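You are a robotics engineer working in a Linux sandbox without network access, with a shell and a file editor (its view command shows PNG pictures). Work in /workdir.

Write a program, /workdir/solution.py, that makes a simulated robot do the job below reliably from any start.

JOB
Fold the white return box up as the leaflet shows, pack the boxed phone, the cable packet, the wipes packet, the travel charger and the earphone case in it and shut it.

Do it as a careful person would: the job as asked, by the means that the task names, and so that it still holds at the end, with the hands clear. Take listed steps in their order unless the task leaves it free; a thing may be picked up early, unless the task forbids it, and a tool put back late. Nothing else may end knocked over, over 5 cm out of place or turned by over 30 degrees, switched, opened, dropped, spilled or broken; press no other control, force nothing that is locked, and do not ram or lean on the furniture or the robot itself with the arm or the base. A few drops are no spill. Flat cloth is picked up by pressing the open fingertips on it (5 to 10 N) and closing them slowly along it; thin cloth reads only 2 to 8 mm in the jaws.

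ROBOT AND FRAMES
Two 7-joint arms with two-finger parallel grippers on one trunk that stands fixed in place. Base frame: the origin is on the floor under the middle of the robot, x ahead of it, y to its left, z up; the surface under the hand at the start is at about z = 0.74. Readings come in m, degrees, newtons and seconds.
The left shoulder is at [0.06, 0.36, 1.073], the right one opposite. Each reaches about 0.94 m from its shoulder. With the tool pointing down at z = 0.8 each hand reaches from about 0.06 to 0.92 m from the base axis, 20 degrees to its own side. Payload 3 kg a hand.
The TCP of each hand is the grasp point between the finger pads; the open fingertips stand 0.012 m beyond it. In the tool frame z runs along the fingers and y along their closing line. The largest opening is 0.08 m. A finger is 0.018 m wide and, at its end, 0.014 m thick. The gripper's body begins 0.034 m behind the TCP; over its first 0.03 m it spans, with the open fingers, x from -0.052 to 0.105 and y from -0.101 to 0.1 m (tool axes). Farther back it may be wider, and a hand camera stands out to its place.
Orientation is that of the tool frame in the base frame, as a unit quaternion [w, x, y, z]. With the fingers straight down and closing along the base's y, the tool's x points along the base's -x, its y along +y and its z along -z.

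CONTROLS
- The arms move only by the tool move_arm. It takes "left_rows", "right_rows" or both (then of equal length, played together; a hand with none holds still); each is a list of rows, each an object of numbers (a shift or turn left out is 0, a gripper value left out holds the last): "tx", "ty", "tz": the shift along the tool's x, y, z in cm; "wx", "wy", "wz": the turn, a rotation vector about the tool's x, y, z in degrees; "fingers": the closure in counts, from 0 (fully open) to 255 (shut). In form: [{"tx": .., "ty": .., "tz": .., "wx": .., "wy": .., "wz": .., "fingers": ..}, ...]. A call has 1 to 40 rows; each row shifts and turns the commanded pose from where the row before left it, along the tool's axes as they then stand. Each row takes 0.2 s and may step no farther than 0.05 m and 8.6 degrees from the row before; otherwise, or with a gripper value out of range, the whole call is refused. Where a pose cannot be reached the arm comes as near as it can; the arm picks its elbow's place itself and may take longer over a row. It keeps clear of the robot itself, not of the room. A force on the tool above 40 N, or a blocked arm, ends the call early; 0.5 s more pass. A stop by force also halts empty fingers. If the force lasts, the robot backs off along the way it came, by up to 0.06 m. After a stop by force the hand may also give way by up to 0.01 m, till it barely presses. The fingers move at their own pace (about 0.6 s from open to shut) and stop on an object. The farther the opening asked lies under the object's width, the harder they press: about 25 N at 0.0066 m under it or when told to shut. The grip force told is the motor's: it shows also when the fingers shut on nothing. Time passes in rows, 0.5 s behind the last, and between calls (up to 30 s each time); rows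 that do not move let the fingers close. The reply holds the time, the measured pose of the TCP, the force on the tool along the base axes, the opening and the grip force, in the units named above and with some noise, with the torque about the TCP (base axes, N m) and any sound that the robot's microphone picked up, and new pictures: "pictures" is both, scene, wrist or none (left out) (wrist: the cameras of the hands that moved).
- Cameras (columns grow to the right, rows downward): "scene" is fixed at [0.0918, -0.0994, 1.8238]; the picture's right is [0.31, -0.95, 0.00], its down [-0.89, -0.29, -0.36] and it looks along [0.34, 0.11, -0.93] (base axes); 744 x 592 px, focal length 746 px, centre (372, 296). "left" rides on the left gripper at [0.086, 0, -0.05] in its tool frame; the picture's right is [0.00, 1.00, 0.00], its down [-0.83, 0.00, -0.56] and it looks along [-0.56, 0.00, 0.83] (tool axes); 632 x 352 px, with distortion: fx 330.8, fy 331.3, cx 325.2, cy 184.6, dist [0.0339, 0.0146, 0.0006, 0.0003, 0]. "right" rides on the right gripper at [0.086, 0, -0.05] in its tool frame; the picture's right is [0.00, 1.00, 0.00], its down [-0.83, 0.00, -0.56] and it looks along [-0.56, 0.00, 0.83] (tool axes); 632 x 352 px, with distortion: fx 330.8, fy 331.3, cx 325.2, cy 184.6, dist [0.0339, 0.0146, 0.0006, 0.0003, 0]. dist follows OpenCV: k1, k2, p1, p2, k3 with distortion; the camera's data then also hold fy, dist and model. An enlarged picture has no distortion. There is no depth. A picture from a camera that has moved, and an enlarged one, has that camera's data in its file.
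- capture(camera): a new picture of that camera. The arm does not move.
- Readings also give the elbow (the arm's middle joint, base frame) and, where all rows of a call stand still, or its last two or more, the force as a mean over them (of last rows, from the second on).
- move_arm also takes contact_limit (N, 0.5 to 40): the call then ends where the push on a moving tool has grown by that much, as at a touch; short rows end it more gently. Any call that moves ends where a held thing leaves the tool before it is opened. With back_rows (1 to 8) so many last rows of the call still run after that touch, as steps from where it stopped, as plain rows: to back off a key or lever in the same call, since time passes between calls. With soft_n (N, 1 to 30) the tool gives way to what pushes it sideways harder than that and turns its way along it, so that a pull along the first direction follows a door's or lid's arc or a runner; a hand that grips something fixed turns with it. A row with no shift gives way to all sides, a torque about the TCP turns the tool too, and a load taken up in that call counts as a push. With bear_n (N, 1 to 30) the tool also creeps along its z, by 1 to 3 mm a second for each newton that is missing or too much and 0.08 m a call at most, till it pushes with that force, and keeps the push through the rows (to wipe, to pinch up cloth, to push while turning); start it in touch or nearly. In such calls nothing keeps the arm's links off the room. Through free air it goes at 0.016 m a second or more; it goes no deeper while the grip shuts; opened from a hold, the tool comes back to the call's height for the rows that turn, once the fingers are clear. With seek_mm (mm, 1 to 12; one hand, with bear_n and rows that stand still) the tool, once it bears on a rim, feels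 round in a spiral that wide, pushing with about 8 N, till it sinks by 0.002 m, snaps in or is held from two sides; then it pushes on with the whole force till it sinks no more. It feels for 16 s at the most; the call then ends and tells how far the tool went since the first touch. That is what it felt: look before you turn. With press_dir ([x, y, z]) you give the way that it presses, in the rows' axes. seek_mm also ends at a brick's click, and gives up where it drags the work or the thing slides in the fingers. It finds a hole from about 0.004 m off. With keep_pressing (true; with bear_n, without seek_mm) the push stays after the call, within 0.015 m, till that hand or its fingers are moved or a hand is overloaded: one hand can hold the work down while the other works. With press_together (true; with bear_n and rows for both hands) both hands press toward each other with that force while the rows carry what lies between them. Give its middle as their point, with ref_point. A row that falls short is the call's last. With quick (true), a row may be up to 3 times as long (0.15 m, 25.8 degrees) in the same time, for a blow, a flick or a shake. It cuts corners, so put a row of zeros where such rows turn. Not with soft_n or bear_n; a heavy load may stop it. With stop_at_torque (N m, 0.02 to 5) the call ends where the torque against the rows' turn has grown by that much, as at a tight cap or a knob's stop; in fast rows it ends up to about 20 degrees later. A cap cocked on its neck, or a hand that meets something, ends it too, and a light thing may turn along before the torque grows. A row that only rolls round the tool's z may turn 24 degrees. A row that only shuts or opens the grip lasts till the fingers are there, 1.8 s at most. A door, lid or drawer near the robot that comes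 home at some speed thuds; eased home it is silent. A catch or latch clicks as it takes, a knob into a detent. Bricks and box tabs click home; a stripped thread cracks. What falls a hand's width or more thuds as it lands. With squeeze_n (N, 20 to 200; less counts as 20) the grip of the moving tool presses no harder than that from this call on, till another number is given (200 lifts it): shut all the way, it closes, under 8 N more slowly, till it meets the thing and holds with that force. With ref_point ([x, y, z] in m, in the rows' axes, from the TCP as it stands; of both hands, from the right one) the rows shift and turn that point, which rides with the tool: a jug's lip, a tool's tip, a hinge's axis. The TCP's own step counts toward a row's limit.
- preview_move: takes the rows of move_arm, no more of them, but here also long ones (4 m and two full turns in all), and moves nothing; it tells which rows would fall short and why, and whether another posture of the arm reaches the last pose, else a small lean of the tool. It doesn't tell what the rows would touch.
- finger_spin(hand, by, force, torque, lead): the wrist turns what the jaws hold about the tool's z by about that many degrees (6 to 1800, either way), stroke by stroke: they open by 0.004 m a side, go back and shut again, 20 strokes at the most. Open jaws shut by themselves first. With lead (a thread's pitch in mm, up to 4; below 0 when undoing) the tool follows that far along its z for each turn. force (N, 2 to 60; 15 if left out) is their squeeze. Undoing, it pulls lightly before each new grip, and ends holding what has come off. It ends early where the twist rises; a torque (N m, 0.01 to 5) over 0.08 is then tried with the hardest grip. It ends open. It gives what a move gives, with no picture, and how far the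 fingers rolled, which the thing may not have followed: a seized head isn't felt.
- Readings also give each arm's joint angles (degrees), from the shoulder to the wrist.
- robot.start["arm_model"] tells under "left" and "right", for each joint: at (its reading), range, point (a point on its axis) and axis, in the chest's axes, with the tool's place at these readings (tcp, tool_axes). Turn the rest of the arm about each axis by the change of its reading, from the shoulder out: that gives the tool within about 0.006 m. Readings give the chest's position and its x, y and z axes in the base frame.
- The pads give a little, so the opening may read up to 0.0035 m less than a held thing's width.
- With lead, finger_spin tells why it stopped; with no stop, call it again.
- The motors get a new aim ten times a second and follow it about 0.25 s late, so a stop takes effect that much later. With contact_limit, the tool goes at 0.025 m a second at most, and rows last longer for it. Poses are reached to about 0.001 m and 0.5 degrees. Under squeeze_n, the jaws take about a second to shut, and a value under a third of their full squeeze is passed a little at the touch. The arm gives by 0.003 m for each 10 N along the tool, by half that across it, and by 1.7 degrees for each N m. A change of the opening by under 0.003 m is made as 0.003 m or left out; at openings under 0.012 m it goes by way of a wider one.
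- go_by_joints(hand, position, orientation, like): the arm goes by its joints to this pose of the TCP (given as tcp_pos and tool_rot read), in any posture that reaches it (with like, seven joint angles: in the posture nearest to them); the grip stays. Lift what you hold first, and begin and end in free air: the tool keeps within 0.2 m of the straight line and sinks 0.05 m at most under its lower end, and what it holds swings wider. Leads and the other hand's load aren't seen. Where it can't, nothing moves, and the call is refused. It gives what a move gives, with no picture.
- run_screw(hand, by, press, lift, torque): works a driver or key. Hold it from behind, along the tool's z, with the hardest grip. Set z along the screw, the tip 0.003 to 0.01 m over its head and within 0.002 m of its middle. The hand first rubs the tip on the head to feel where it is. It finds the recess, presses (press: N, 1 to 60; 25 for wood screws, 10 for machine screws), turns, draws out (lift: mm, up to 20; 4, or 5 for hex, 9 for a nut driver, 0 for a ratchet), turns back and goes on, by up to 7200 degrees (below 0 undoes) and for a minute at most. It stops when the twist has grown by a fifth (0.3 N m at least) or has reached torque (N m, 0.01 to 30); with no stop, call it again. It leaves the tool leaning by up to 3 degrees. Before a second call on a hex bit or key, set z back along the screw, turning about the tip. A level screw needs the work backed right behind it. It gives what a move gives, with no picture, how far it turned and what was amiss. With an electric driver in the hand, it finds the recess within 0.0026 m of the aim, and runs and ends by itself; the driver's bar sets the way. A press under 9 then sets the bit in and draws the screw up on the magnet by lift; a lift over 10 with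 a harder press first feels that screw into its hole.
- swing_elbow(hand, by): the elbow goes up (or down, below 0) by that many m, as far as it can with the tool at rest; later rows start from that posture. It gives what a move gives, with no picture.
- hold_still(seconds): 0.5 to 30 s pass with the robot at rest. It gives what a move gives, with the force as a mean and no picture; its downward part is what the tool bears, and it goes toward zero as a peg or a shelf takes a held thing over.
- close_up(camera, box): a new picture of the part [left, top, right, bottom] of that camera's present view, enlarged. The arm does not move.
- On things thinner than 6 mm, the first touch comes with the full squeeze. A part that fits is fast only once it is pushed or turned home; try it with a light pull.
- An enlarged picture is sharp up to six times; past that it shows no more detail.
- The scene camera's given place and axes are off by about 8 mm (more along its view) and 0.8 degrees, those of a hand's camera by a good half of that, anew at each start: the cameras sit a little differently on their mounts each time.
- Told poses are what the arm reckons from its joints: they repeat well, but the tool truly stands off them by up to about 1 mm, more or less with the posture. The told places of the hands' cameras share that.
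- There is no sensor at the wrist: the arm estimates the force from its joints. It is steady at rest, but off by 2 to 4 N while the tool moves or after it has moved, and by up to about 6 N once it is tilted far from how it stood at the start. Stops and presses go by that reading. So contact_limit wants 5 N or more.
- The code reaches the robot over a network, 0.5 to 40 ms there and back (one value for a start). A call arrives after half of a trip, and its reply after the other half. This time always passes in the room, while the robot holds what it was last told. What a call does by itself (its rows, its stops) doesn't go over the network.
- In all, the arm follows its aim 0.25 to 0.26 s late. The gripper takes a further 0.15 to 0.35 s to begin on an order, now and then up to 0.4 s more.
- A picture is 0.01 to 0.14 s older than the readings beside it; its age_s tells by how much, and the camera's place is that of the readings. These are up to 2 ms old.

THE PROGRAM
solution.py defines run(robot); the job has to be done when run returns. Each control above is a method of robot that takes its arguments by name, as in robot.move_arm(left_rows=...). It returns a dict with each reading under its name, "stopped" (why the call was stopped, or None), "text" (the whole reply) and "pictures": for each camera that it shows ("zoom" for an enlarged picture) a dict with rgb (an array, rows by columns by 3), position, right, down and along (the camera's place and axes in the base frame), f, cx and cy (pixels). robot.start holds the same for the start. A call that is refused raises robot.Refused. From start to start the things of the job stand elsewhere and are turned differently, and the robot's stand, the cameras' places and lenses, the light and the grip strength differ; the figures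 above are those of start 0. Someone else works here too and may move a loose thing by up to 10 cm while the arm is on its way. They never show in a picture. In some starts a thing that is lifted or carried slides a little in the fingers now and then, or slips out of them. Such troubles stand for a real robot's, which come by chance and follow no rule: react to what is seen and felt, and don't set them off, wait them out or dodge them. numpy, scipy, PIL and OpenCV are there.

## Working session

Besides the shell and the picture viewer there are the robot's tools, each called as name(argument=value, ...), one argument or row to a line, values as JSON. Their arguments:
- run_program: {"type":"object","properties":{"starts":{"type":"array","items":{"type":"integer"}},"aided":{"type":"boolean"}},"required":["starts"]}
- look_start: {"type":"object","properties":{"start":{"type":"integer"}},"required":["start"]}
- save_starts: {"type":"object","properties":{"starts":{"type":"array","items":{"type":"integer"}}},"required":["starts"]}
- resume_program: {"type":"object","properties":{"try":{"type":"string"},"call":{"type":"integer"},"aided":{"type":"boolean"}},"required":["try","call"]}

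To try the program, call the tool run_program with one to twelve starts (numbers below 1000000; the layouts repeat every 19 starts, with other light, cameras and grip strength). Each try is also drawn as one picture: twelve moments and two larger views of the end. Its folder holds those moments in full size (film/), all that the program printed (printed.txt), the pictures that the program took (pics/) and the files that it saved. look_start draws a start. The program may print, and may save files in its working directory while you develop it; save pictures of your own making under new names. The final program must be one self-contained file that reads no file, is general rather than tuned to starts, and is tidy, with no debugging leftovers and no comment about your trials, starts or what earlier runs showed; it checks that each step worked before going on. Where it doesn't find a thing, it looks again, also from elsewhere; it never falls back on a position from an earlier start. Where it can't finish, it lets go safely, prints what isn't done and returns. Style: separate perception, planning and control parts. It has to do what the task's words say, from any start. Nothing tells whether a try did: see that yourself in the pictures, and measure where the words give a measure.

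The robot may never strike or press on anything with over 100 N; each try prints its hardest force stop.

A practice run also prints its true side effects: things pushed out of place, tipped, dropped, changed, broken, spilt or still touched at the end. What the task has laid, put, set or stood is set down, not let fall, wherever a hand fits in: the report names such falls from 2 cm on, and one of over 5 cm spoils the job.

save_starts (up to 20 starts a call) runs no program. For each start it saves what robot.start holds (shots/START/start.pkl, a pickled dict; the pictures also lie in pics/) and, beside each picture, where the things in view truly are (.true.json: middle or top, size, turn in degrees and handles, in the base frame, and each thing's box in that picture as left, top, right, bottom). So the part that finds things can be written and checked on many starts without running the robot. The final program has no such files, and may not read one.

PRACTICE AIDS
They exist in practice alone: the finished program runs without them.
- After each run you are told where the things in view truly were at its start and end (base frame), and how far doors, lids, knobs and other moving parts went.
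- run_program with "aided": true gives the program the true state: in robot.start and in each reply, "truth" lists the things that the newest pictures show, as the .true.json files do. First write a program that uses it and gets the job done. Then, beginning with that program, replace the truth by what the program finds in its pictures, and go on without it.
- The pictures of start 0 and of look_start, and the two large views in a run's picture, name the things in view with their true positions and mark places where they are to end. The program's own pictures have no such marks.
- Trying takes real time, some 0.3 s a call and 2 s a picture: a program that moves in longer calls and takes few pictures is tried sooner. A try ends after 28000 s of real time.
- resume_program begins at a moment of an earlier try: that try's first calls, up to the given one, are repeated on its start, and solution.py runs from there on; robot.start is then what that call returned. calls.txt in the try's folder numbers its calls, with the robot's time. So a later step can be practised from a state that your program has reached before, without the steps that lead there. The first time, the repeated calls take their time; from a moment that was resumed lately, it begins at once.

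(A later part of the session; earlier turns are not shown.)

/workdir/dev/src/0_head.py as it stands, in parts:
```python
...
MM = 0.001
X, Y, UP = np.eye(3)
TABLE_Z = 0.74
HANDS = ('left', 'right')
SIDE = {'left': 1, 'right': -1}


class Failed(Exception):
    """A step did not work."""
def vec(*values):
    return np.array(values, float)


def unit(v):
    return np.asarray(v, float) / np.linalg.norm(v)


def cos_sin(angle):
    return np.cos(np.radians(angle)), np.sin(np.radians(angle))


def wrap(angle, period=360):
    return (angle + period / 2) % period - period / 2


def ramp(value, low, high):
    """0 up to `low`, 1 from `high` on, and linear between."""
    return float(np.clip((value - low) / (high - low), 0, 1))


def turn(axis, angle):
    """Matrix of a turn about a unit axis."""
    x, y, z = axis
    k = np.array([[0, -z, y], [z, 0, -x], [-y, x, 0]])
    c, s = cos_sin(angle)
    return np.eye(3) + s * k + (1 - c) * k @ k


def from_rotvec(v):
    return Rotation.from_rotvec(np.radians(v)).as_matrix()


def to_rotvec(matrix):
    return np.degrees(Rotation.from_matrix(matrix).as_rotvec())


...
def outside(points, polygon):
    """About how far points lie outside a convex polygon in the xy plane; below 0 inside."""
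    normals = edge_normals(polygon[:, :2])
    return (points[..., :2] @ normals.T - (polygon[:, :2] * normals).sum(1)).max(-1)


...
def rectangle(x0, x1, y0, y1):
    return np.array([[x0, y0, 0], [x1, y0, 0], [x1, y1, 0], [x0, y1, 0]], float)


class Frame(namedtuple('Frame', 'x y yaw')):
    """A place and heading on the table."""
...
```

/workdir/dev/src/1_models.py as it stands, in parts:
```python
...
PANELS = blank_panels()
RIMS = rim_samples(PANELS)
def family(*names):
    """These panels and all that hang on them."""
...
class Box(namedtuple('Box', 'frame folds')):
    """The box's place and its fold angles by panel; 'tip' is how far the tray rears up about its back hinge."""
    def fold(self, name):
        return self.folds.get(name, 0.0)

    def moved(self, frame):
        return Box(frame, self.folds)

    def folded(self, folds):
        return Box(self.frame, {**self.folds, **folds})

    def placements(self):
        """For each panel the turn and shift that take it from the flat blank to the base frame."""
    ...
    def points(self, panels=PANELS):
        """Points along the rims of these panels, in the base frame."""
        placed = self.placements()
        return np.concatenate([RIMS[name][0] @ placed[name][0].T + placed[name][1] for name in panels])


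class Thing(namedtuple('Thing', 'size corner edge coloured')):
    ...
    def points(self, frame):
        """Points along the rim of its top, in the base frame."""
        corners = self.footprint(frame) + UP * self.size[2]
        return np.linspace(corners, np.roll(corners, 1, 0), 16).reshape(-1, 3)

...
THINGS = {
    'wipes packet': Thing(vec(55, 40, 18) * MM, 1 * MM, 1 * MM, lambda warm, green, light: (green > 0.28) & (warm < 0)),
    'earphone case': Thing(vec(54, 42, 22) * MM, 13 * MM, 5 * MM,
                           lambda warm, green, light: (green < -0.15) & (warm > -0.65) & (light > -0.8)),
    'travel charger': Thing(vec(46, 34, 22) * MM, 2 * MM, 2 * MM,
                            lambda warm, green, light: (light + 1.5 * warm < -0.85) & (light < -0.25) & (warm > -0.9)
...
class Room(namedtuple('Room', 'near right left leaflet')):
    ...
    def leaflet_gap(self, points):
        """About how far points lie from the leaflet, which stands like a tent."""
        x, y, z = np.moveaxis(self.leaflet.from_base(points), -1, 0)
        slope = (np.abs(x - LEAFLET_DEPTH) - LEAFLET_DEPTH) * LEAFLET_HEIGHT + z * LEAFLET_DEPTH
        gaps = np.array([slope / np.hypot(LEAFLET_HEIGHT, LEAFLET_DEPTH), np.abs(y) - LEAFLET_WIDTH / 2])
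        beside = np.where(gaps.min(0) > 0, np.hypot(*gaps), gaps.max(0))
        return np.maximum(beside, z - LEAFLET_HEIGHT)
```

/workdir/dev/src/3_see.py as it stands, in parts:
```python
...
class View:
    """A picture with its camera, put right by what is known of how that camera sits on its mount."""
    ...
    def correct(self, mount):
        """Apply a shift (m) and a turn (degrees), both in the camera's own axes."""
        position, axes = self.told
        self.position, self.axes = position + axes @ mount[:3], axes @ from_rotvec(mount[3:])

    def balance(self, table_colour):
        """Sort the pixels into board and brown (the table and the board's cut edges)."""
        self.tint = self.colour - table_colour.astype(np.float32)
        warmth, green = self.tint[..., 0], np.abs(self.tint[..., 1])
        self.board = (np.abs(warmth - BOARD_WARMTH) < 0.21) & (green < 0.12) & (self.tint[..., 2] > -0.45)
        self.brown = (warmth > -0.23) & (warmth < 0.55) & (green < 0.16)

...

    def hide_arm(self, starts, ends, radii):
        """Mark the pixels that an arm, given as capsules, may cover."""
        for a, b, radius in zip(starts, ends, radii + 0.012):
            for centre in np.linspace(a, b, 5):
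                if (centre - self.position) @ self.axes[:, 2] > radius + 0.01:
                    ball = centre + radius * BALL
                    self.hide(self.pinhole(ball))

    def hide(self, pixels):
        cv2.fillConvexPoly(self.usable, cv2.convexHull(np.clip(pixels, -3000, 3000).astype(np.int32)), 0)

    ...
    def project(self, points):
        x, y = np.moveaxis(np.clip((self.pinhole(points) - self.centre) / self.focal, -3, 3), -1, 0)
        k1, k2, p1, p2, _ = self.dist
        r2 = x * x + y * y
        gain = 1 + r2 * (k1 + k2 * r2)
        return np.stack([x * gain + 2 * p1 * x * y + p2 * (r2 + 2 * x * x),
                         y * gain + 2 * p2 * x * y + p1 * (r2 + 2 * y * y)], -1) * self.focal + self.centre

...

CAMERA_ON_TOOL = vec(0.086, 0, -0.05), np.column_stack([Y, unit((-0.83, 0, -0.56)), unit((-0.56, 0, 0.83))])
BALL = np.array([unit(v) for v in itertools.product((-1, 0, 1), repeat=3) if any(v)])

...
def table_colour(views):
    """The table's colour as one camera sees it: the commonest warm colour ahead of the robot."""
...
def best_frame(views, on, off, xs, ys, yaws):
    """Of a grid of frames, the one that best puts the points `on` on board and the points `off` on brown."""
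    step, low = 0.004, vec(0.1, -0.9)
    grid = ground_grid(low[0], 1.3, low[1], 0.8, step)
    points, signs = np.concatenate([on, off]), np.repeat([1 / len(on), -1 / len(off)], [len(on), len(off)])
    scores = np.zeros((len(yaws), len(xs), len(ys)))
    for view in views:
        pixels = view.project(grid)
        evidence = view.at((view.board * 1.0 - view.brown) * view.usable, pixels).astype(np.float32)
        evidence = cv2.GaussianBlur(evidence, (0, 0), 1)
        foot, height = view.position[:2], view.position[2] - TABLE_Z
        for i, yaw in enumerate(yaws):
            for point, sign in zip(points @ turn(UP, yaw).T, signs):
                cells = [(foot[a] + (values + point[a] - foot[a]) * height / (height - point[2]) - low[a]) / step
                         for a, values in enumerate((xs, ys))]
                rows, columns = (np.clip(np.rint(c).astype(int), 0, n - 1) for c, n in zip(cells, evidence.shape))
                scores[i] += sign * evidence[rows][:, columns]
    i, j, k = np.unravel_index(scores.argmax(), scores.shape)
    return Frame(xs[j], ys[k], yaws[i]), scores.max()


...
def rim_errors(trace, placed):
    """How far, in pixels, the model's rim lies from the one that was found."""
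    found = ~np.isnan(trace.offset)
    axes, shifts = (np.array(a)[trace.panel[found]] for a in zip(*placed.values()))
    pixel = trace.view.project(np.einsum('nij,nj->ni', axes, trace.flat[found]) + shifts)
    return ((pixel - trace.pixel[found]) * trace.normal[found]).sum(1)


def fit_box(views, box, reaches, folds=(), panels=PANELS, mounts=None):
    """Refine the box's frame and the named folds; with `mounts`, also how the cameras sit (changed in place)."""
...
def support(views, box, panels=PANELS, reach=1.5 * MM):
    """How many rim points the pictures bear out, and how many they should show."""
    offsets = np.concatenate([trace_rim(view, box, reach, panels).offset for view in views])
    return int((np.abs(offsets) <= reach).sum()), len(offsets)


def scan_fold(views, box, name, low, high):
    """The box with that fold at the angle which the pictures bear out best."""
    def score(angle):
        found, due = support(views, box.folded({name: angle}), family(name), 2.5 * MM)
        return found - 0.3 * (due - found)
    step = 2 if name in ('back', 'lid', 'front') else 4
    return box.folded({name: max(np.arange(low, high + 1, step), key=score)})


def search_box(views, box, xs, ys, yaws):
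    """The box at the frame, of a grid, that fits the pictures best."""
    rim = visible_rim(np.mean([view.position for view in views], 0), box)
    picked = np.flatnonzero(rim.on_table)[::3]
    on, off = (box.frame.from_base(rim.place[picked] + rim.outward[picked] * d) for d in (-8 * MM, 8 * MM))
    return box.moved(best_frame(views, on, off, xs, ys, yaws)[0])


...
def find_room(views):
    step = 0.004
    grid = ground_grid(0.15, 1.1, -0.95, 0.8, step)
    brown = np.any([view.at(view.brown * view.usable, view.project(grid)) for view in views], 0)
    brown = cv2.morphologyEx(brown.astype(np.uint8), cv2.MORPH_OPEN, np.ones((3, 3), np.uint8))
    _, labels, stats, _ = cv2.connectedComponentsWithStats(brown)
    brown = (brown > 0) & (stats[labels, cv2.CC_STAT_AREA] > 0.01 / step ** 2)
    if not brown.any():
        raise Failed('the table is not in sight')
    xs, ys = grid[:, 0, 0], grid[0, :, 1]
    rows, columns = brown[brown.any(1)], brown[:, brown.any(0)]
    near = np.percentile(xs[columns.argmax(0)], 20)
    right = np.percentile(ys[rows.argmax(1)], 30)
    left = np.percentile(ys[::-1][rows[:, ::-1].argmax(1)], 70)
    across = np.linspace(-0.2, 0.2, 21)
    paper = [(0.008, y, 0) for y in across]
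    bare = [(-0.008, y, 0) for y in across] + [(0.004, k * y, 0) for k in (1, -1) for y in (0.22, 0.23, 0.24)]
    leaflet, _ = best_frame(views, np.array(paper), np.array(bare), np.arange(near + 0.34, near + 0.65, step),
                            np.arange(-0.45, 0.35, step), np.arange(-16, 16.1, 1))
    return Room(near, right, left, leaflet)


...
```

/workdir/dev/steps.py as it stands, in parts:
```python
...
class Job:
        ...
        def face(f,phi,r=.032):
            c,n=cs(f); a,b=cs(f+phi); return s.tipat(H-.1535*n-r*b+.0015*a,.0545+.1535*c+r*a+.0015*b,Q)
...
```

```bash
cd /workdir/dev; cat > src/2_arm.py <<'E'


# ======================================================================================
# Models: the arm and the hand
# ======================================================================================

OPEN = 0.08
TIP = 12.4 * MM  # how far the fingertips stand beyond the TCP
HALF_FINGER, FINGER_THICKNESS = 9 * MM, 13.5 * MM
CAMERA_ON_TOOL = vec(0.086, 0, -0.05), np.column_stack([Y, unit((-0.83, 0, -0.56)), unit((-0.56, 0, 0.83))])

# The right arm with all joints at zero, from its shoulder; the left arm is its mirror image.
SHOULDER = vec(0.06, -0.36, 1.073)
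JOINT_POINTS = SHOULDER + np.array([(0, 0, 0), (0, 0, 0), (0, 0, 0.316), (0.0825, 0, 0.316), (0, 0, 0.7), (0, 0, 0.7),
                                    (-0.088, 0, 0.807)])
JOINT_AXES = np.array([UP, Y, UP, Y, UP, Y, UP])
JOINT_RANGES = np.array([(-164, 164), (-99, 99), (-164, 164), (27, 174), (-164, 164), (-33, 179), (-209, 119)])
TCP_AT_ZERO = SHOULDER + vec(-0.088, 0, 0.907)
CAPSULES = [(2, (0, 0, 90), (0, 0, 250), 60), (3, (82, -60, 316), (82, 60, 316), 60),  # link, ends, radius in mm
            (4, (0, 0, 390), (0, 0, 490), 60), (4, (0, 80, 500), (0, 80, 660), 35), (5, (0, -10, 700), (0, 70, 700), 52),
            (5, (0, 0, 700), (-88, 0, 700), 50), (5, (-88, 0, 655), (-88, 0, 775), 46),
            (6, (-88, -72, 835), (-88, 72, 835), 31), (6, (-88, -85, 856), (-88, 85, 856), 18),
            (6, (-120, 0, 843), (0, 0, 843), 20)]
BALL_LINKS = np.repeat([capsule[0] for capsule in CAPSULES], 6)
BALL_RADII = np.repeat([capsule[3] for capsule in CAPSULES], 6) * MM
BALL_CENTRES = SHOULDER + np.concatenate([np.linspace(a, b, 6) for _, a, b, _ in CAPSULES]) * MM


class Pose(namedtuple('Pose', 'position axes opening', defaults=(None, None, None))):
    """A pose of the TCP with the jaws' opening; what is None stays as it was."""

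    def shifted(self, by):
        return self._replace(position=self.position + by)

    def at_height(self, z):
        return self._replace(position=vec(*self.position[:2], z))

    def opened(self, opening):
        return self._replace(opening=opening)

    def to_base(self, frame):
        return Pose(None if self.position is None else frame.to_base(self.position),
                    None if self.axes is None else frame.axes @ self.axes, self.opening)

    def from_base(self, frame):
        return Pose(frame.from_base(self.position), frame.axes.T @ self.axes, self.opening)

    def tip_corners(self):
        half = self.opening / 2 + FINGER_THICKNESS
        return self.position + (rectangle(-HALF_FINGER, HALF_FINGER, -half, half) + UP * TIP) @ self.axes.T

    def gap(self, points):
        """How near the hand and its fingers come to any of these points."""
        half = self.opening / 2 / MM
        blocks = np.array([(-21, 21, 0, 101, -62, -34), (-31, 31, 0, 101, -100, -62), (-52, -28, 0, 16, -84, -44),
                           (31, 107, 0, 13, -80, -46), (-9, 9, half, half + 16, -12, 12.4),
                           (-10, 10, half, half + 26, -34, -12)]) * MM
        local = (points - self.position) @ self.axes
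        local[:, 1] = np.abs(local[:, 1])
        beyond = np.maximum(blocks[:, None, ::2] - local, local - blocks[:, None, 1::2])
        return np.where(beyond.max(-1) > 0, np.linalg.norm(beyond.clip(0), axis=-1), beyond.max(-1)).min()


STILL = Pose()


def tool(camera, lean=None, angle=0):
    """Tool axes with the fingers down, the camera toward `camera` and the hand leaning toward `lean`."""
    axes = np.column_stack([camera, np.cross(-UP, camera), -UP])
    return axes if lean is None else turn(np.cross(UP, lean), angle) @ axes


class Posture:
    """One arm at given joint angles."""

    def __init__(self, hand, joints):
        self.hand, self.joints = hand, np.array(joints, float)
        self.mirror = vec(1, -SIDE[hand], 1)
        turns, shifts = [np.eye(3)], [np.zeros(3)]
        for point, axis, angle in zip(JOINT_POINTS, JOINT_AXES, self.joints):
            bend = turn(axis, angle)
            shifts.append(shifts[-1] + turns[-1] @ (point - bend @ point))
            turns.append(turns[-1] @ bend)
        self.turns, self.shifts = np.array(turns[1:]), np.array(shifts[1:])
        self.pivots = np.einsum('nij,nj->ni', self.turns, JOINT_POINTS) + self.shifts

    @classmethod
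    def solve(cls, hand, pose, swivel):
        """The posture that reaches a pose with the elbow swung out by `swivel`, or None."""
        x, y, _ = pose.position * vec(1, -SIDE[hand], 1) - SHOULDER
        bearing = np.degrees(np.arctan2(y, x))
        roll = bearing - np.degrees(np.arctan2(SIDE[hand] * pose.axes[1, 0], -pose.axes[0, 0]))
        return cls(hand, [bearing - 10, 35, 15, 115, 0, 30, wrap(roll + 45) - 45]).toward(pose, swivel)

    def toward(self, pose, swivel=None):
        """The posture at a pose: with that swivel, else by the least joint motion, as the arm does. None if too far."""
        position, axes = pose.position * self.mirror, pose.axes * np.outer(self.mirror, self.mirror)
        posture = self
        for _ in range(40):
            tcp = posture.turns[-1] @ TCP_AT_ZERO + posture.shifts[-1]
            error = np.append(position - tcp, 0.3 * np.radians(to_rotvec(axes @ posture.turns[-1].T)))
            spins = np.einsum('nij,nj->ni', posture.turns, JOINT_AXES)
            jacobian = np.vstack([np.cross(spins, tcp - posture.pivots).T, 0.3 * spins.T])
            if swivel is not None:
                now = posture.swivel()
                slopes = [(Posture(self.hand, posture.joints + d).swivel() - now) / 0.01 for d in np.eye(7)[:4] * 0.01]
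                error = np.append(error, 0.2 * np.radians(swivel - now))
                jacobian = np.vstack([jacobian, 0.2 * vec(*slopes, 0, 0, 0)])
            if np.abs(error).max() < 1e-4:
                return posture
            step = jacobian.T @ np.linalg.solve(jacobian @ jacobian.T + 1e-4 * np.eye(len(error)), error)
            posture = Posture(self.hand, posture.joints + np.degrees(step) * min(1, 0.4 / np.abs(step).max()))
        return None

    def swivel(self):
        """How far the elbow is swung outward about the line from the shoulder to the wrist."""
        elbow, line = self.pivots[3] - SHOULDER, unit(self.pivots[4] - SHOULDER)
        top = unit(UP - line * line[2])
        return np.degrees(np.arctan2(elbow @ np.cross(line, top), elbow @ top))

    def play(self):
        """How far the joints are from their limits."""
        return min((self.joints - JOINT_RANGES[:, 0]).min(), (JOINT_RANGES[:, 1] - self.joints).min())

    def balls(self):
        """The centres of the balls, of BALL_RADII, that cover the arm."""
        return (np.einsum('nij,nj->ni', self.turns[BALL_LINKS], BALL_CENTRES) + self.shifts[BALL_LINKS]) * self.mirror
E
python3 - <<'E'
s=open('src/3_see.py').read()
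a=s.index("    def hide_arm("); b=s.index("    def hide(self")
s=s[:a]+'''    def hide_arm(self, posture, pose):
        """Mark the pixels that the other arm may cover."""
        centres = np.concatenate([posture.balls(), pose.tip_corners(), pose.tip_corners() - 0.02 * pose.axes[:, 2]])
        for centre, radius in zip(centres, np.append(BALL_RADII + 0.01, [0.018] * 8)):
            if (centre - self.position) @ self.axes[:, 2] > radius + 0.005:
                self.hide(self.project(centre + radius * BALL))

'''+s[b:]
s=s.replace('''CAMERA_ON_TOOL = vec(0.086, 0, -0.05), np.column_stack([Y, unit((-0.83, 0, -0.56)), unit((-0.56, 0, 0.83))])
''','')
a=s.index("def scan_fold("); b=s.index("def search_box(")
s=s[:a]+'''def scan_fold(views, box, name, angles, panels):
    """The box with that fold at the angle which the pictures of these panels bear out best."""
    def score(angle):
        found, due = support(views, box.folded({name: angle}), panels, 2.5 * MM)
        return found - 0.3 * (due - found)
    return box.folded({name: max(angles, key=score)})


'''+s[b:]
s=s.replace('''    return box.moved(best_frame(views, on, off, xs, ys, yaws)[0])
''','''    return box.moved(best_frame(views, on, off, xs, ys, yaws))


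def locate_box(views, box, ranges, loose=()):
    """Find the box near where it was. Folds in `ranges` may be anywhere in theirs, `loose` ones a little off."""
    sure = set(PANELS) - family(*ranges)
    loose = [name for name in loose if name not in ranges]
    for far in (False, True):
        guess = box
        if far:
            x, y, yaw = box.frame
            shifts = np.arange(-0.13, 0.13, 0.005)
            guess = search_box(views, box, x + shifts, y + shifts, yaw + np.arange(-45, 46, 2))
        guess = fit_box(views, guess, (8 * MM, 3 * MM), [name for name in loose if name in sure], sure)
        for name, (low, high) in ranges.items():
            later = [other for other in ranges if other in family(name) - {name}]
            angles = np.arange(low, high + 1, 2 if name in ('front', 'back', 'lid') else 4)
            guess = scan_fold(views, guess, name, angles, family(name) - family(*later))
        guess = fit_box(views, guess, (3 * MM, 2 * MM), [*ranges, *loose])
        found, due = support(views, guess)
        if found > max(25, 0.4 * due):
            return guess
    raise Failed('the box is not where it should be')
''')
s=s.replace("    return Frame(xs[j], ys[k], yaws[i]), scores.max()","    return Frame(xs[j], ys[k], yaws[i])").replace("leaflet, _ = best_frame(views, np.array(paper), np.array(bare), np.arange(near + 0.34, near + 0.65, step),\n                            np","leaflet = best_frame(views, np.array(paper), np.array(bare), np.arange(near + 0.34, near + 0.65, step),\n                         np")
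s+='''

class Eyes:
    """The two hand cameras, with what has been learnt of their mounts and their colours."""

    def __init__(self, arms):
        self.arms = arms
        self.mounts = {hand: np.zeros(6) for hand in HANDS}
        self.table = {}

    def view(self, hand):
        view = View(self.arms.picture(hand), hand, self.arms.pose(hand).opening)
        view.correct(self.mounts[hand])
        view.hide_arm(self.arms.posture(OTHER[hand]), self.arms.pose(OTHER[hand]))
        if hand in self.table:
            view.balance(self.table[hand])
        return view

    def learn_colours(self, views):
        for hand in HANDS:
            self.table[hand] = table_colour([view for view in views if view.camera == hand])
        for view in views:
            view.balance(self.table[view.camera])

    def find_blank(self, views):
        """The flat blank, wherever it lies on the table, or None. The cameras' mounts are fitted along."""
        box = search_box(views, Box(Frame(0.55, 0, 0), {}), np.arange(0.3, 0.9, 0.008), np.arange(-0.4, 0.35, 0.008),
                         np.arange(0, 360, 3.0))
        box = fit_box(views, box, (12 * MM, 5 * MM, 2 * MM), mounts=self.mounts)
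        found, due = support(views, box, reach=3 * MM)
        return box if found > max(100, 0.4 * due) else None

    def calibrate(self, views, box):
        """Fit the cameras' mounts to views of the flat blank from several sides; None if they do not agree."""
        box = fit_box(views, box, (12 * MM, 5 * MM, 2 * MM, 1.5 * MM), mounts=self.mounts)
        shares = [np.divide(*np.add(support([view], box, reach=3 * MM), 10)) for view in views]
        return box if min(shares) > 0.35 else None
'''
open('src/3_see.py','w').write(s)
h=open('src/0_head.py').read().replace("SIDE = {'left': 1, 'right': -1}\n","SIDE = {'left': 1, 'right': -1}\nOTHER = {'left': 'right', 'right': 'left'}\n")
open('src/0_head.py','w').write(h)
m=open('src/1_models.py').read()
m=m.replace('''        """Points along the rims of these panels, in the base frame."""
        placed = self.placements()
        return np.concatenate([RIMS[name][0] @ placed[name][0].T + placed[name][1] for name in panels])
''','''        """Points on these panels and along their rims, in the base frame."""
        placed = self.placements()
        rims = {name: RIMS[name][0] for name in panels}
        return np.concatenate([np.vstack([rim, *np.linspace(rim[::3], rim.mean(0), 4)[1:3]]) @ placed[name][0].T
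                               + placed[name][1] for name, rim in rims.items()])
''')
open('src/1_models.py','w').write(m)
E
cat > src/4_plan.py <<'E'


# ======================================================================================
# Planning: ways for the arms
# ======================================================================================

SWIVELS = np.arange(-30, 56, 5)


def heading(hand, axes):
    """Tool axes as a turn about the vertical, within the range that the hand's wrist covers, and the rest."""
    across = np.cross(axes[:, 2], -UP)
    upright = from_rotvec(across / max(np.linalg.norm(across), 1e-9) * np.degrees(np.arccos(min(1, -axes[2, 2])))) @ axes
    middle = 180 - 80 * SIDE[hand]
    angle = middle + wrap(np.degrees(np.arctan2(upright[1, 0], upright[0, 0])) - middle)
    return angle, turn(UP, -angle) @ axes


def interpolate(hand, start, poses, step=0.04):
    """The way through these poses in steps that each make one row."""
    rows = []
    for pose in poses:
        end = Pose(*(old if new is None else new for old, new in zip(start[:2], pose)), pose.opening)
        (first, rest), (last, new_rest) = heading(hand, start.axes), heading(hand, end.axes)
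        tilt = to_rotvec(rest.T @ new_rest)
        count = max(np.linalg.norm(end.position - start.position) / step, np.hypot(np.linalg.norm(tilt), last - first) / 8)
        for share in np.linspace(0, 1, max(1, int(np.ceil(count - 1e-6))) + 1)[1:]:
            rows.append(Pose(start.position + (end.position - start.position) * share,
                             turn(UP, first + (last - first) * share) @ rest @ from_rotvec(tilt * share), end.opening))
        start = end
    return rows


class Planner:
    """Finds postures and ways that keep the arms off the wall, the leaflet and each other."""

    def __init__(self, room):
        self.room = room

    def margin(self, posture, other=None):
        """The room to spare, below 0 where there is too little; a degree at a joint counts as a millimetre."""
        if posture is None:
            return -np.inf
        balls = posture.balls()
        margins = [(posture.play() - 8) * MM, (balls[:, 1] - BALL_RADII).min() - self.room.right - 0.008,
                   (self.room.leaflet_gap(balls) - BALL_RADII).min() - 0.004]
        if other is not None:
            gaps = np.linalg.norm(balls[:, None] - other.balls(), axis=2) - BALL_RADII[:, None] - BALL_RADII
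            margins.append((gaps - np.where(np.outer(BALL_LINKS == 6, BALL_LINKS == 6), 0.01, 0.024)).min())
        return min(margins)

    def follow(self, posture, poses, other=None):
        """The posture after going through these poses, from the first on, and the least margin on the way."""
        least = np.inf
        for row in interpolate(posture.hand, poses[0], poses):
            posture = posture.toward(row)
            least = min(least, self.margin(posture, other))
            if least < -0.03:
                return None, least
        return posture, least

    def posture(self, hand, poses, swivel, other=None):
        """The posture to begin these poses in, with a swivel as near to `swivel` as is clear, and its margin."""
        best = None, -np.inf
        for angle in sorted(SWIVELS, key=lambda angle: abs(angle - swivel)):
            posture = Posture.solve(hand, poses[0], angle)
            if posture is None:
                break
            best = max(best, (posture, self.follow(posture, poses, other)[1]), key=lambda choice: choice[1])
            if best[1] >= 0:
                break
        return best

    def detours(self, start, end):
        """Ways from one pose to another: straight, and round the leaflet's foot."""
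        x = min(start.position[0], end.position[0], self.room.leaflet.x - 0.16)
        return [[start, end], [start, *(pose.shifted(X * (x - pose.position[0])) for pose in (start, end)), end]]

    def route(self, posture, other, start, end, swivel):
        """A way between two poses and the posture to set out in, which is the present one if that will do."""
        needed, best = min(0, self.margin(posture, other)) - MM, (None, None, -0.012)
        for angle in (None, swivel, swivel / 2, 0, -15):
            first = posture if angle is None else posture.toward(start, angle)
            for way in self.detours(start, end) if first else ():
                best = max(best, (way, first, self.follow(first, way, other)[1]), key=lambda choice: choice[2])
                if best[2] >= needed:
                    return best[:2]
        if best[0] is None:
            raise Failed('the %s hand finds no clear way' % posture.hand)
        return best[:2]


# ======================================================================================
# Planning: the folds, in the box frame
# ======================================================================================

BACK_HINGE = vec(0, 81.5, 1.5) * MM
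WALL, LID = 53 * MM, 153.5 * MM


def way(angle):
    """The unit vector that rises from +y by this angle."""
    return vec(0, *cos_sin(angle))


def touching(point, axes, edge=(0, 0), opening=None):
    """The pose that puts a spot of the fingertips, given by its tool x and y, on a point."""
    return Pose(point - axes @ vec(*edge, TIP), axes, opening)


def pressing(point, axes):
    """The pose that puts the lowest line of the open fingertips on a point."""
    corners = Pose(np.zeros(3), axes, OPEN).tip_corners()
    return Pose(point - corners[corners[:, 2] < corners[:, 2].min() + 1e-4].mean(0), axes, OPEN)


class Edge(namedtuple('Edge', 'hinge out width camera')):
    """A panel as a hand meets it: a point of its hinge, its way out and width, and where the camera faces."""

    def pad(self, reach, height, lean=2.5, opening=OPEN):
        """The pose with the end of the outer finger's pad that far from the hinge and that high."""
        axes = tool(self.camera, self.out, lean)
        side = np.sign(axes[:, 1] @ self.out)
        return touching(self.hinge + self.out * reach + UP * height, axes, (0, side * opening / 2), opening)

    def lift(self, slack, squeeze, table, top):
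        """The arc that raises the panel by friction, pressing `squeeze` into its edge at first, and the way back."""
        def arc(angle, press, low, lean=2.5):
            c, s = cos_sin(angle)
            return self.pad(slack + (self.width - press) * c, table + (self.width - press) * s - low, lean)

        angles = list(np.degrees(vec(0, 4, 8, 13, 18) * MM / self.width))
        angles += list(np.linspace(angles[-1], top, 6)[1:])
        up = [arc(a, squeeze * (1 - ramp(a, 20, 55)), (2.5 + 4 * ramp(a, 0, 45)) * MM, 2.5 + 12 * ramp(a, 15, 60))
              for a in angles]
        back = [arc(a, -gap * MM, 6 * MM) for a, gap in ((top - 12, 0), (top / 2, 3), (top / 3, 7))]
        return up + [STILL] * 5 + back

    def behind(self, angle):
        """Reach and height of a fingertip that pushes the panel to this angle from outside."""
        c, s = cos_sin(angle)
        if angle <= 90:
            return self.width * c + 1.5 * MM, max(self.width * s - 9.5 * MM, 3 * MM)
        arm = self.width - 11 * MM
        return arm * c + 1.5 * MM * s, 1.5 * MM + arm * s - 1.5 * MM * c

    def bend(self, angle):
        """The pose that pushes the panel to this angle with a pad, or with the fingers' side if they face that way."""
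        reach, height = self.behind(angle)
        if self.camera @ self.out < 0.5:
            return self.pad(reach, height, 0)
        return touching(self.hinge + self.out * reach + UP * height, tool(self.camera), (-HALF_FINGER, 0), 0.04)


def side_edge(k, y):
    return Edge(vec(k * 0.1015, y, 0), k * X, WALL, -Y)


def wing_edge(k, y):
    return Edge(vec(k * 0.097, y, 0), k * X, 0.0455, Y)


def flap_edge(camera):
    return Edge(vec(0, 0.288, 0), Y, 0.045, camera)


def inner_edge(camera):
    return Edge(vec(0, -0.138, 0), -Y, 0.055, camera)


def ear_paths(k, end, start=-15, top=153):
    """Fold an ear in with the inner finger while the outer one backs the side wall: way in, last pose, way out."""
    opening, height, wall = 0.054, 0.02, 0.1025

    def contact(angle, arm):
        c, s = cos_sin(angle)
        return wall - arm * s + 1.5 * MM * c, 0.078 + arm * c + 1.5 * MM * s + HALF_FINGER

    def push(angle):
        x, y = contact(angle, 0.036 + 0.008 * ramp(angle, 0, 60))
        axes = tool(end * Y, k * X, 11 * (1 - ramp(angle, 60, 100)))
        point = vec(k * (x + FINGER_THICKNESS * (1 - ramp(angle, 80, 100))), end * y, height)
        return touching(point, axes, (0, -np.sign(axes[0, 1] * k) * opening / 2), opening)

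    x, y = contact(top, 0.044)
    last = Pose(vec(k * (x + wall + MM) / 2, end * y, height + TIP), tool(end * Y), opening)
    first = push(start).shifted(k * X * 0.012)
    way_in = [first.at_height(0.085), first] + [push(angle) for angle in np.linspace(start + 10, 115, 11)] + [last]
    way_out = [push(angle) for angle in np.linspace(115, 70, 4)] + [Pose(push(70).position + UP * 0.06, last.axes)]
    return way_in, last.opened(wall + MM - x), way_out


def front_paths(near):
    """Stand the lifted inner wall up and close in on it; then carry the front wall upright by it, and back a little."""
    edge = inner_edge(near)

    def stand(angle, opening=OPEN):
        c, s = cos_sin(angle)
        return edge.pad(edge.width * c + 1.5 * MM, max(edge.width * s - 0.017, 2 * MM), opening=opening)

    def carry(angle):
        c, s = cos_sin(angle)
        return Pose(vec(0, -0.0815 - 0.0575 * c, 0.055 * s + 0.036 + TIP), tool(near))

    way_in = [edge.pad(edge.width + 6 * MM, 2 * MM)] + [stand(angle) for angle in np.linspace(10, 85, 8)]
    way_in += [STILL] * 2 + [stand(85, opening) for opening in np.linspace(0.07, 0.02, 6)] + [carry(0).opened(0.012)]
    return way_in, [carry(angle) for angle in np.linspace(0, 88, 12)], [carry(75), carry(60)]


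def roll_path(near):
    """Push the front wall upright and roll the inner wall over the ears, until both stand between the fingers."""
    def finger(y, z, opening):
        return touching(vec(0, y - opening / 2, z), tool(near), opening=opening)

    def raised(angle, back=0.0):
        c, s = cos_sin(angle)
        return finger(-0.097 - 0.1115 * c - 1.5 * MM * s - back, max(0.1115 * s - 0.0145, 0.014), 0)

    def rolled(angle, wall, top, opening):
        _, y, z = (vec(0, -0.0815, 0.0015) + WALL * way(180 - wall) + 6.5 * MM * way(180 - wall - top)
                   + 1.5 * MM * way(180 - angle))
        c, s = cos_sin(angle)
        if angle <= 90:
            arm = 0.036 + 0.007 * angle / 90
            return finger(y + arm * s - FINGER_THICKNESS, z + arm * c, opening)
        arm = 0.0295 + 0.0115 * ramp(angle, 90, 140)
        return finger(y + arm * s, z + arm * c, opening)

    stations = [(15, 72, 10, 20), (30, 80, 10, 44), (45, 85, 10, 44), (60, 87, 10, 44), (70, 88, 15, 44),
                (80, 88, 15, 44), (90, 88, 15, 44), (100, 88, 20, 44), (110, 88, 25, 44), (120, 88, 30, 44),
                (130, 88, 40, 40), (140, 88, 50, 34), (150, 88, 60, 28), (165, 89, 70, 20)]
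    path = [raised(35, 6 * MM).at_height(0.142), raised(35, 6 * MM)] + [raised(angle) for angle in np.linspace(35, 75, 5)]
    for i, (angle, wall, top, opening) in enumerate(stations):
        path += [rolled(angle, wall, top, opening * MM)] + [STILL] * (2 if i in (3, 6, 9, 11, 13) else 0)
    return path + [finger(-0.0783, 0.016, 0)]


def lid_point(back, lid, along):
    """The point of the lid's outer face that lies this far from its hinge, at these folds."""
    return BACK_HINGE + WALL * way(back) + along * way(back + lid) + 1.5 * MM * way(back + lid - 90)


def stand_path(box, top):
    """Get the fingers' side under the lid's far end and swing it up about the back hinge, to this angle."""
    root = lid_point(box.fold('back'), box.fold('lid'), LID)
    slope = box.fold('back') + box.fold('lid') + box.fold('flap')
    end = (root if slope > 60 else root + 0.0445 * way(slope)) - BACK_HINGE
    radius, first = np.linalg.norm(end), np.degrees(np.arctan2(end[2], end[1]))

    def arc(angle, inward=0.0):
        lean = 18 - 6 * ramp(angle, 30, 70)
        point = BACK_HINGE + (radius - inward) * way(angle)
        below = min(0.022, point[2] - 0.009)
        return touching(point - below * way(90 - lean), tool(Y, Y, lean), (-HALF_FINGER, 0), 0.06)

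    start = arc(first).shifted(Y * 0.018)
    rise = [arc(angle, 4 * MM * (1 - ramp(angle, 20, 50))) for angle in np.linspace(first + 3, top, 16)]
    return [start.at_height(start.position[2] + 0.08), start, arc(first), arc(first, 4 * MM)] + rise


def lay_path(radius, angles):
    """Press the lid back from inside, this far from the back hinge."""
    return [touching(BACK_HINGE + radius * way(angle) + UP * 3 * MM, tool(Y, -Y, 10), opening=0.06) for angle in angles]


def crease_path(folds):
    """Push the lid with the fingers' side through these pairs of back and lid folds."""
    return [touching(lid_point(back, lid, 0.132), tool(Y, Y, 12), (-HALF_FINGER, 0)) for back, lid in folds]


def on_lid(near, back, lid, along, lean, inner=False):
    """The open hand astride the back wall, its leading fingertip on the lid by its outer or inner edge."""
    axes = tool(near, Y, lean)
    half = OPEN / 2 + (0 if inner else FINGER_THICKNESS)
    return touching(lid_point(back, lid, along), axes, (0, -np.sign(axes[1, 1]) * half), OPEN)


def caliper(near, lid):
    """One fingertip holds the lid at this fold while the other finger backs the back wall."""
    c, s = cos_sin(lid)
    return on_lid(near, 90, lid, (OPEN * cos_sin(97 - lid)[0] - 2 * MM + 1.5 * MM * c) / s, 97 - lid, inner=True)


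def on_flap(lid, flap):
    """The front hand's fingertips against the flap's outer face."""
    root = BACK_HINGE + WALL * UP + LID * way(90 + lid)
    point = root + (0.032 - 0.005 * ramp(lid, 60, 75)) * way(90 + lid + flap) + 1.5 * MM * way(lid + flap)
    return touching(point, tool(-Y, -Y, 35), (-HALF_FINGER, 0), 0.06)


# ======================================================================================
# Planning: the work place, and where the things are taken and put
# ======================================================================================

BLANK = np.array([(99, -196), (155, -138), (155, 138), (143, 264), (81, 333),
                  (-81, 333), (-143, 264), (-155, 138), (-155, -138), (-99, -196)]) @ np.eye(2, 3) * MM

# Where a thing goes: the jaws close over its length (0) or width (1), along the box's x or y, `offset` from its middle.
Slot = namedtuple('Slot', 'x y span closing offset')
SLOTS = {'wipes packet': Slot(-20 * MM, -37 * MM, 1, X, 0),
         'earphone case': Slot(-68.5 * MM, -15.5 * MM, 0, Y, 0),
         'travel charger': Slot(71 * MM, 21 * MM, 0, Y, 0),
         'cable packet': Slot(48.5 * MM, -25.5 * MM, 1, Y, -10 * MM),
         'boxed phone': Slot(-22 * MM, 43 * MM, 1, Y, 0)}
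GRIP_HEIGHT = 8.5 * MM  # of the fingertips over a thing's foot


def slot_frame(name, frame):
    """A packed thing's frame, for the box at `frame`; it may as well lie turned by 180 degrees."""
    slot = SLOTS[name]
    yaw = 90 * ((slot.closing @ Y > 0.5) == (slot.span == 0))
    return Frame(*frame.to_base(vec(slot.x, slot.y, 0))[:2], frame.yaw + yaw)


def work_frame(room, now):
    """Where to fold: square between the hands, on the table, and with room for them before the leaflet."""
    yaw = 180 * round(now.yaw / 180)
    toward_lid = np.sign(cos_sin(yaw)[0])
    y = -0.035 * toward_lid
    hand = vec(0.275, 0, 0.07) + np.outer(np.linspace(-0.16, 0.16, 9), Y)
    x = max(0.52, room.near + 0.18)
    while x > room.near + 0.13 and room.leaflet_gap(vec(x, y, TABLE_Z) + hand).min() < 0.004:
        x -= 0.004
    return Frame(x, y, yaw)


def frames_between(start, end, count):
    return [Frame(*values) for values in np.linspace(start, (end.x, end.y, start.yaw + wrap(end.yaw - start.yaw)), count)]


def cage(k, cameras, gap):
    """Shut fingers in two opposite inner corners of the flat blank, for the front hand and the lid hand."""
    poses = []
    for corner, out, camera in zip(((k * 0.099, -0.138), (-k * 0.098, 0.281)), ((k, -1), (-k, 1)), cameras):
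        axes = tool(camera)
        half = np.abs(axes @ vec(HALF_FINGER, FINGER_THICKNESS, 0))[:2]
        poses.append(touching(vec(*(corner + (half + gap) * out), MM), axes, opening=0))
    return poses


class Grip(namedtuple('Grip', 'hand pose width')):
    """How a hand holds a thing: its pose in the thing's frame, and the width between the jaws."""

    def at(self, frame, height=0.0):
        return self.pose.to_base(frame).shifted(UP * height)


def grips(name, frame, hand, spans, offset=0.0, leans=(0,)):
    """Grips on a thing that lies at `frame`; one that leans does so toward the shoulder or away from the wall."""
    size = THINGS[name].size
    home = frame.from_base(SHOULDER * vec(1, -SIDE[hand], 1)) * vec(1, 1, 0)
    for lean, span, k in itertools.product(leans, spans, (1, -1)):
        across = (Y, X)[span]
        for toward in [unit(home), across * np.sign(across @ home), Y @ frame.axes] if lean else [X]:
            pose = Pose(across * offset, tool(k * across, toward, lean), min(OPEN, size[span] + 0.024))
            tips = pose.tip_corners()[:, 2]
            pose = pose.shifted(UP * ((3 * MM if lean else GRIP_HEIGHT) - tips.min()))
            if size[span] < OPEN - 0.015 and pose.opened(size[span] - 0.027).tip_corners()[:, 2].max() < size[2] - 4 * MM:
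                yield Grip(hand, pose, size[span])


def carry_path(way_points, grip, thing, obstacles):
    """Poses along a way that hold the thing as low as it and the hand safely clear the obstacles."""
    rows = way_points[:1] + interpolate(grip.hand, way_points[0], way_points[1:], 0.025)
    under = grip.pose.position[2]
    radius = np.linalg.norm(thing.size[:2]) / 2 + np.linalg.norm(grip.pose.position[:2]) + 0.02
    heights = []
    for row in rows:
        distance = np.linalg.norm(obstacles[:, :2] - row.position[:2], axis=1)
        heights.append(max(obstacles[distance < radius, 2].max(initial=TABLE_Z + 0.005) + under + 0.012,
                           obstacles[distance < 0.125, 2].max(initial=TABLE_Z) - 0.02))
    heights = [max(h - 0.025 * max(0, abs(i - j) - 1) for j, h in enumerate(heights)) for i in range(len(rows))]
    return [row.at_height(height).opened(None) for row, height in zip(rows, heights)]
E
```

```text
(no output)
```

```bash
cd /workdir; ls; ls -la dev dev/src; wc -l dev/src/*; cat dev/src/0_head.py
```

```text
__pycache__
dev
pics
runs
shots
solution.py
start0
dev:
total 104
drwxr-xr-x 3 agent agent  4096 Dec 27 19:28 .
drwxr-xr-x 8 agent agent  4096 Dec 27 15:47 ..
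-rw-r--r-- 1 agent agent   816 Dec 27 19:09 S.py
-rw-r--r-- 1 agent agent  3558 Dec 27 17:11 dry.py
-rw-r--r-- 1 agent agent  1866 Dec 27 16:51 ex.py
-rw-r--r-- 1 agent agent  3167 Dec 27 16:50 kin.py
-rwxr-xr-x 1 agent agent   234 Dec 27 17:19 last.sh
-rw-r--r-- 1 agent agent 10746 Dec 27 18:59 lib.py
-rwxr-xr-x 1 agent agent   126 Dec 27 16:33 mk.sh
-rwxr-xr-x 1 agent agent   850 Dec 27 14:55 sh.py
drwxr-xr-x 2 agent agent  4096 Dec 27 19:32 src
-rw-r--r-- 1 agent agent 14308 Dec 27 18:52 steps.py
-rw-r--r-- 1 agent agent 14308 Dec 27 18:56 steps_v1.py
-rw-r--r-- 1 agent agent  1667 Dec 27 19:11 t_cal.py
-rw-r--r-- 1 agent agent   605 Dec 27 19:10 t_off.py
-rw-r--r-- 1 agent agent  1160 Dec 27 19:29 t_things.py
-rw-r--r-- 1 agent agent  1129 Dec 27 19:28 t_zoom.py
-rw-r--r-- 1 agent agent  1391 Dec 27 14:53 util.py

dev/src:
total 68
drwxr-xr-x 2 agent agent  4096 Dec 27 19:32 .
drwxr-xr-x 3 agent agent  4096 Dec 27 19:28 ..
-rw-r--r-- 1 agent agent  3136 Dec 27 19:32 0_head.py
-rw-r--r-- 1 agent agent  7448 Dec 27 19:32 1_models.py
-rw-r--r-- 1 agent agent  6761 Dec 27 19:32 2_arm.py
-rw-r--r-- 1 agent agent 20170 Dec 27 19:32 3_see.py
-rw-r--r-- 1 agent agent 18303 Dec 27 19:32 4_plan.py
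  108 dev/src/0_head.py
  151 dev/src/1_models.py
  127 dev/src/2_arm.py
  383 dev/src/3_see.py
  373 dev/src/4_plan.py
 1142 total
"""Fold the white return box as its leaflet shows, pack five things in it and shut it.

Lengths are in metres and angles in degrees. The box frame has its origin on the table under the
middle of the box's floor, x across the box, y toward the lid and z up.
"""
import itertools
from collections import namedtuple

import cv2
import numpy as np
from scipy.optimize import least_squares
from scipy.spatial.transform import Rotation

# ======================================================================================
# Geometry
# ======================================================================================

MM = 0.001
X, Y, UP = np.eye(3)
TABLE_Z = 0.74
HANDS = ('left', 'right')
SIDE = {'left': 1, 'right': -1}
OTHER = {'left': 'right', 'right': 'left'}


class Failed(Exception):
    """A step did not work."""


def vec(*values):
    return np.array(values, float)


def unit(v):
    return np.asarray(v, float) / np.linalg.norm(v)


def cos_sin(angle):
    return np.cos(np.radians(angle)), np.sin(np.radians(angle))


def wrap(angle, period=360):
    return (angle + period / 2) % period - period / 2


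def ramp(value, low, high):
    """0 up to `low`, 1 from `high` on, and linear between."""
    return float(np.clip((value - low) / (high - low), 0, 1))


def turn(axis, angle):
    """Matrix of a turn about a unit axis."""
    x, y, z = axis
    k = np.array([[0, -z, y], [z, 0, -x], [-y, x, 0]])
    c, s = cos_sin(angle)
    return np.eye(3) + s * k + (1 - c) * k @ k


def from_rotvec(v):
    return Rotation.from_rotvec(np.radians(v)).as_matrix()


def to_rotvec(matrix):
    return np.degrees(Rotation.from_matrix(matrix).as_rotvec())


def edge_normals(polygon):
    """Outward unit normals of the edges of a convex polygon, each from a corner to the next."""
    along = np.roll(polygon, -1, 0) - polygon
    normals = np.column_stack([along[:, 1], -along[:, 0]]) / np.linalg.norm(along, axis=1)[:, None]
    return normals * np.sign(((polygon - polygon.mean(0)) * normals).sum(1))[:, None]


def outside(points, polygon):
    """About how far points lie outside a convex polygon in the xy plane; below 0 inside."""
    normals = edge_normals(polygon[:, :2])
    return (points[..., :2] @ normals.T - (polygon[:, :2] * normals).sum(1)).max(-1)


def polygon_gap(a, b):
    """About how far two convex polygons in the xy plane lie apart; below 0 where they overlap."""
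    def one_way(p, q):
        normals = edge_normals(p[:, :2])
        return ((q[:, :2] @ normals.T).min(0) - (p[:, :2] * normals).sum(1)).max()
    return max(one_way(a, b), one_way(b, a))


def rectangle(x0, x1, y0, y1):
    return np.array([[x0, y0, 0], [x1, y0, 0], [x1, y1, 0], [x0, y1, 0]], float)


class Frame(namedtuple('Frame', 'x y yaw')):
    """A place and heading on the table."""

    @property
    def origin(self):
        return vec(self.x, self.y, TABLE_Z)

    @property
    def axes(self):
        return turn(UP, self.yaw)

    def to_base(self, points):
        return np.asarray(points) @ self.axes.T + self.origin

    def from_base(self, points):
        return (np.asarray(points) - self.origin) @ self.axes
```

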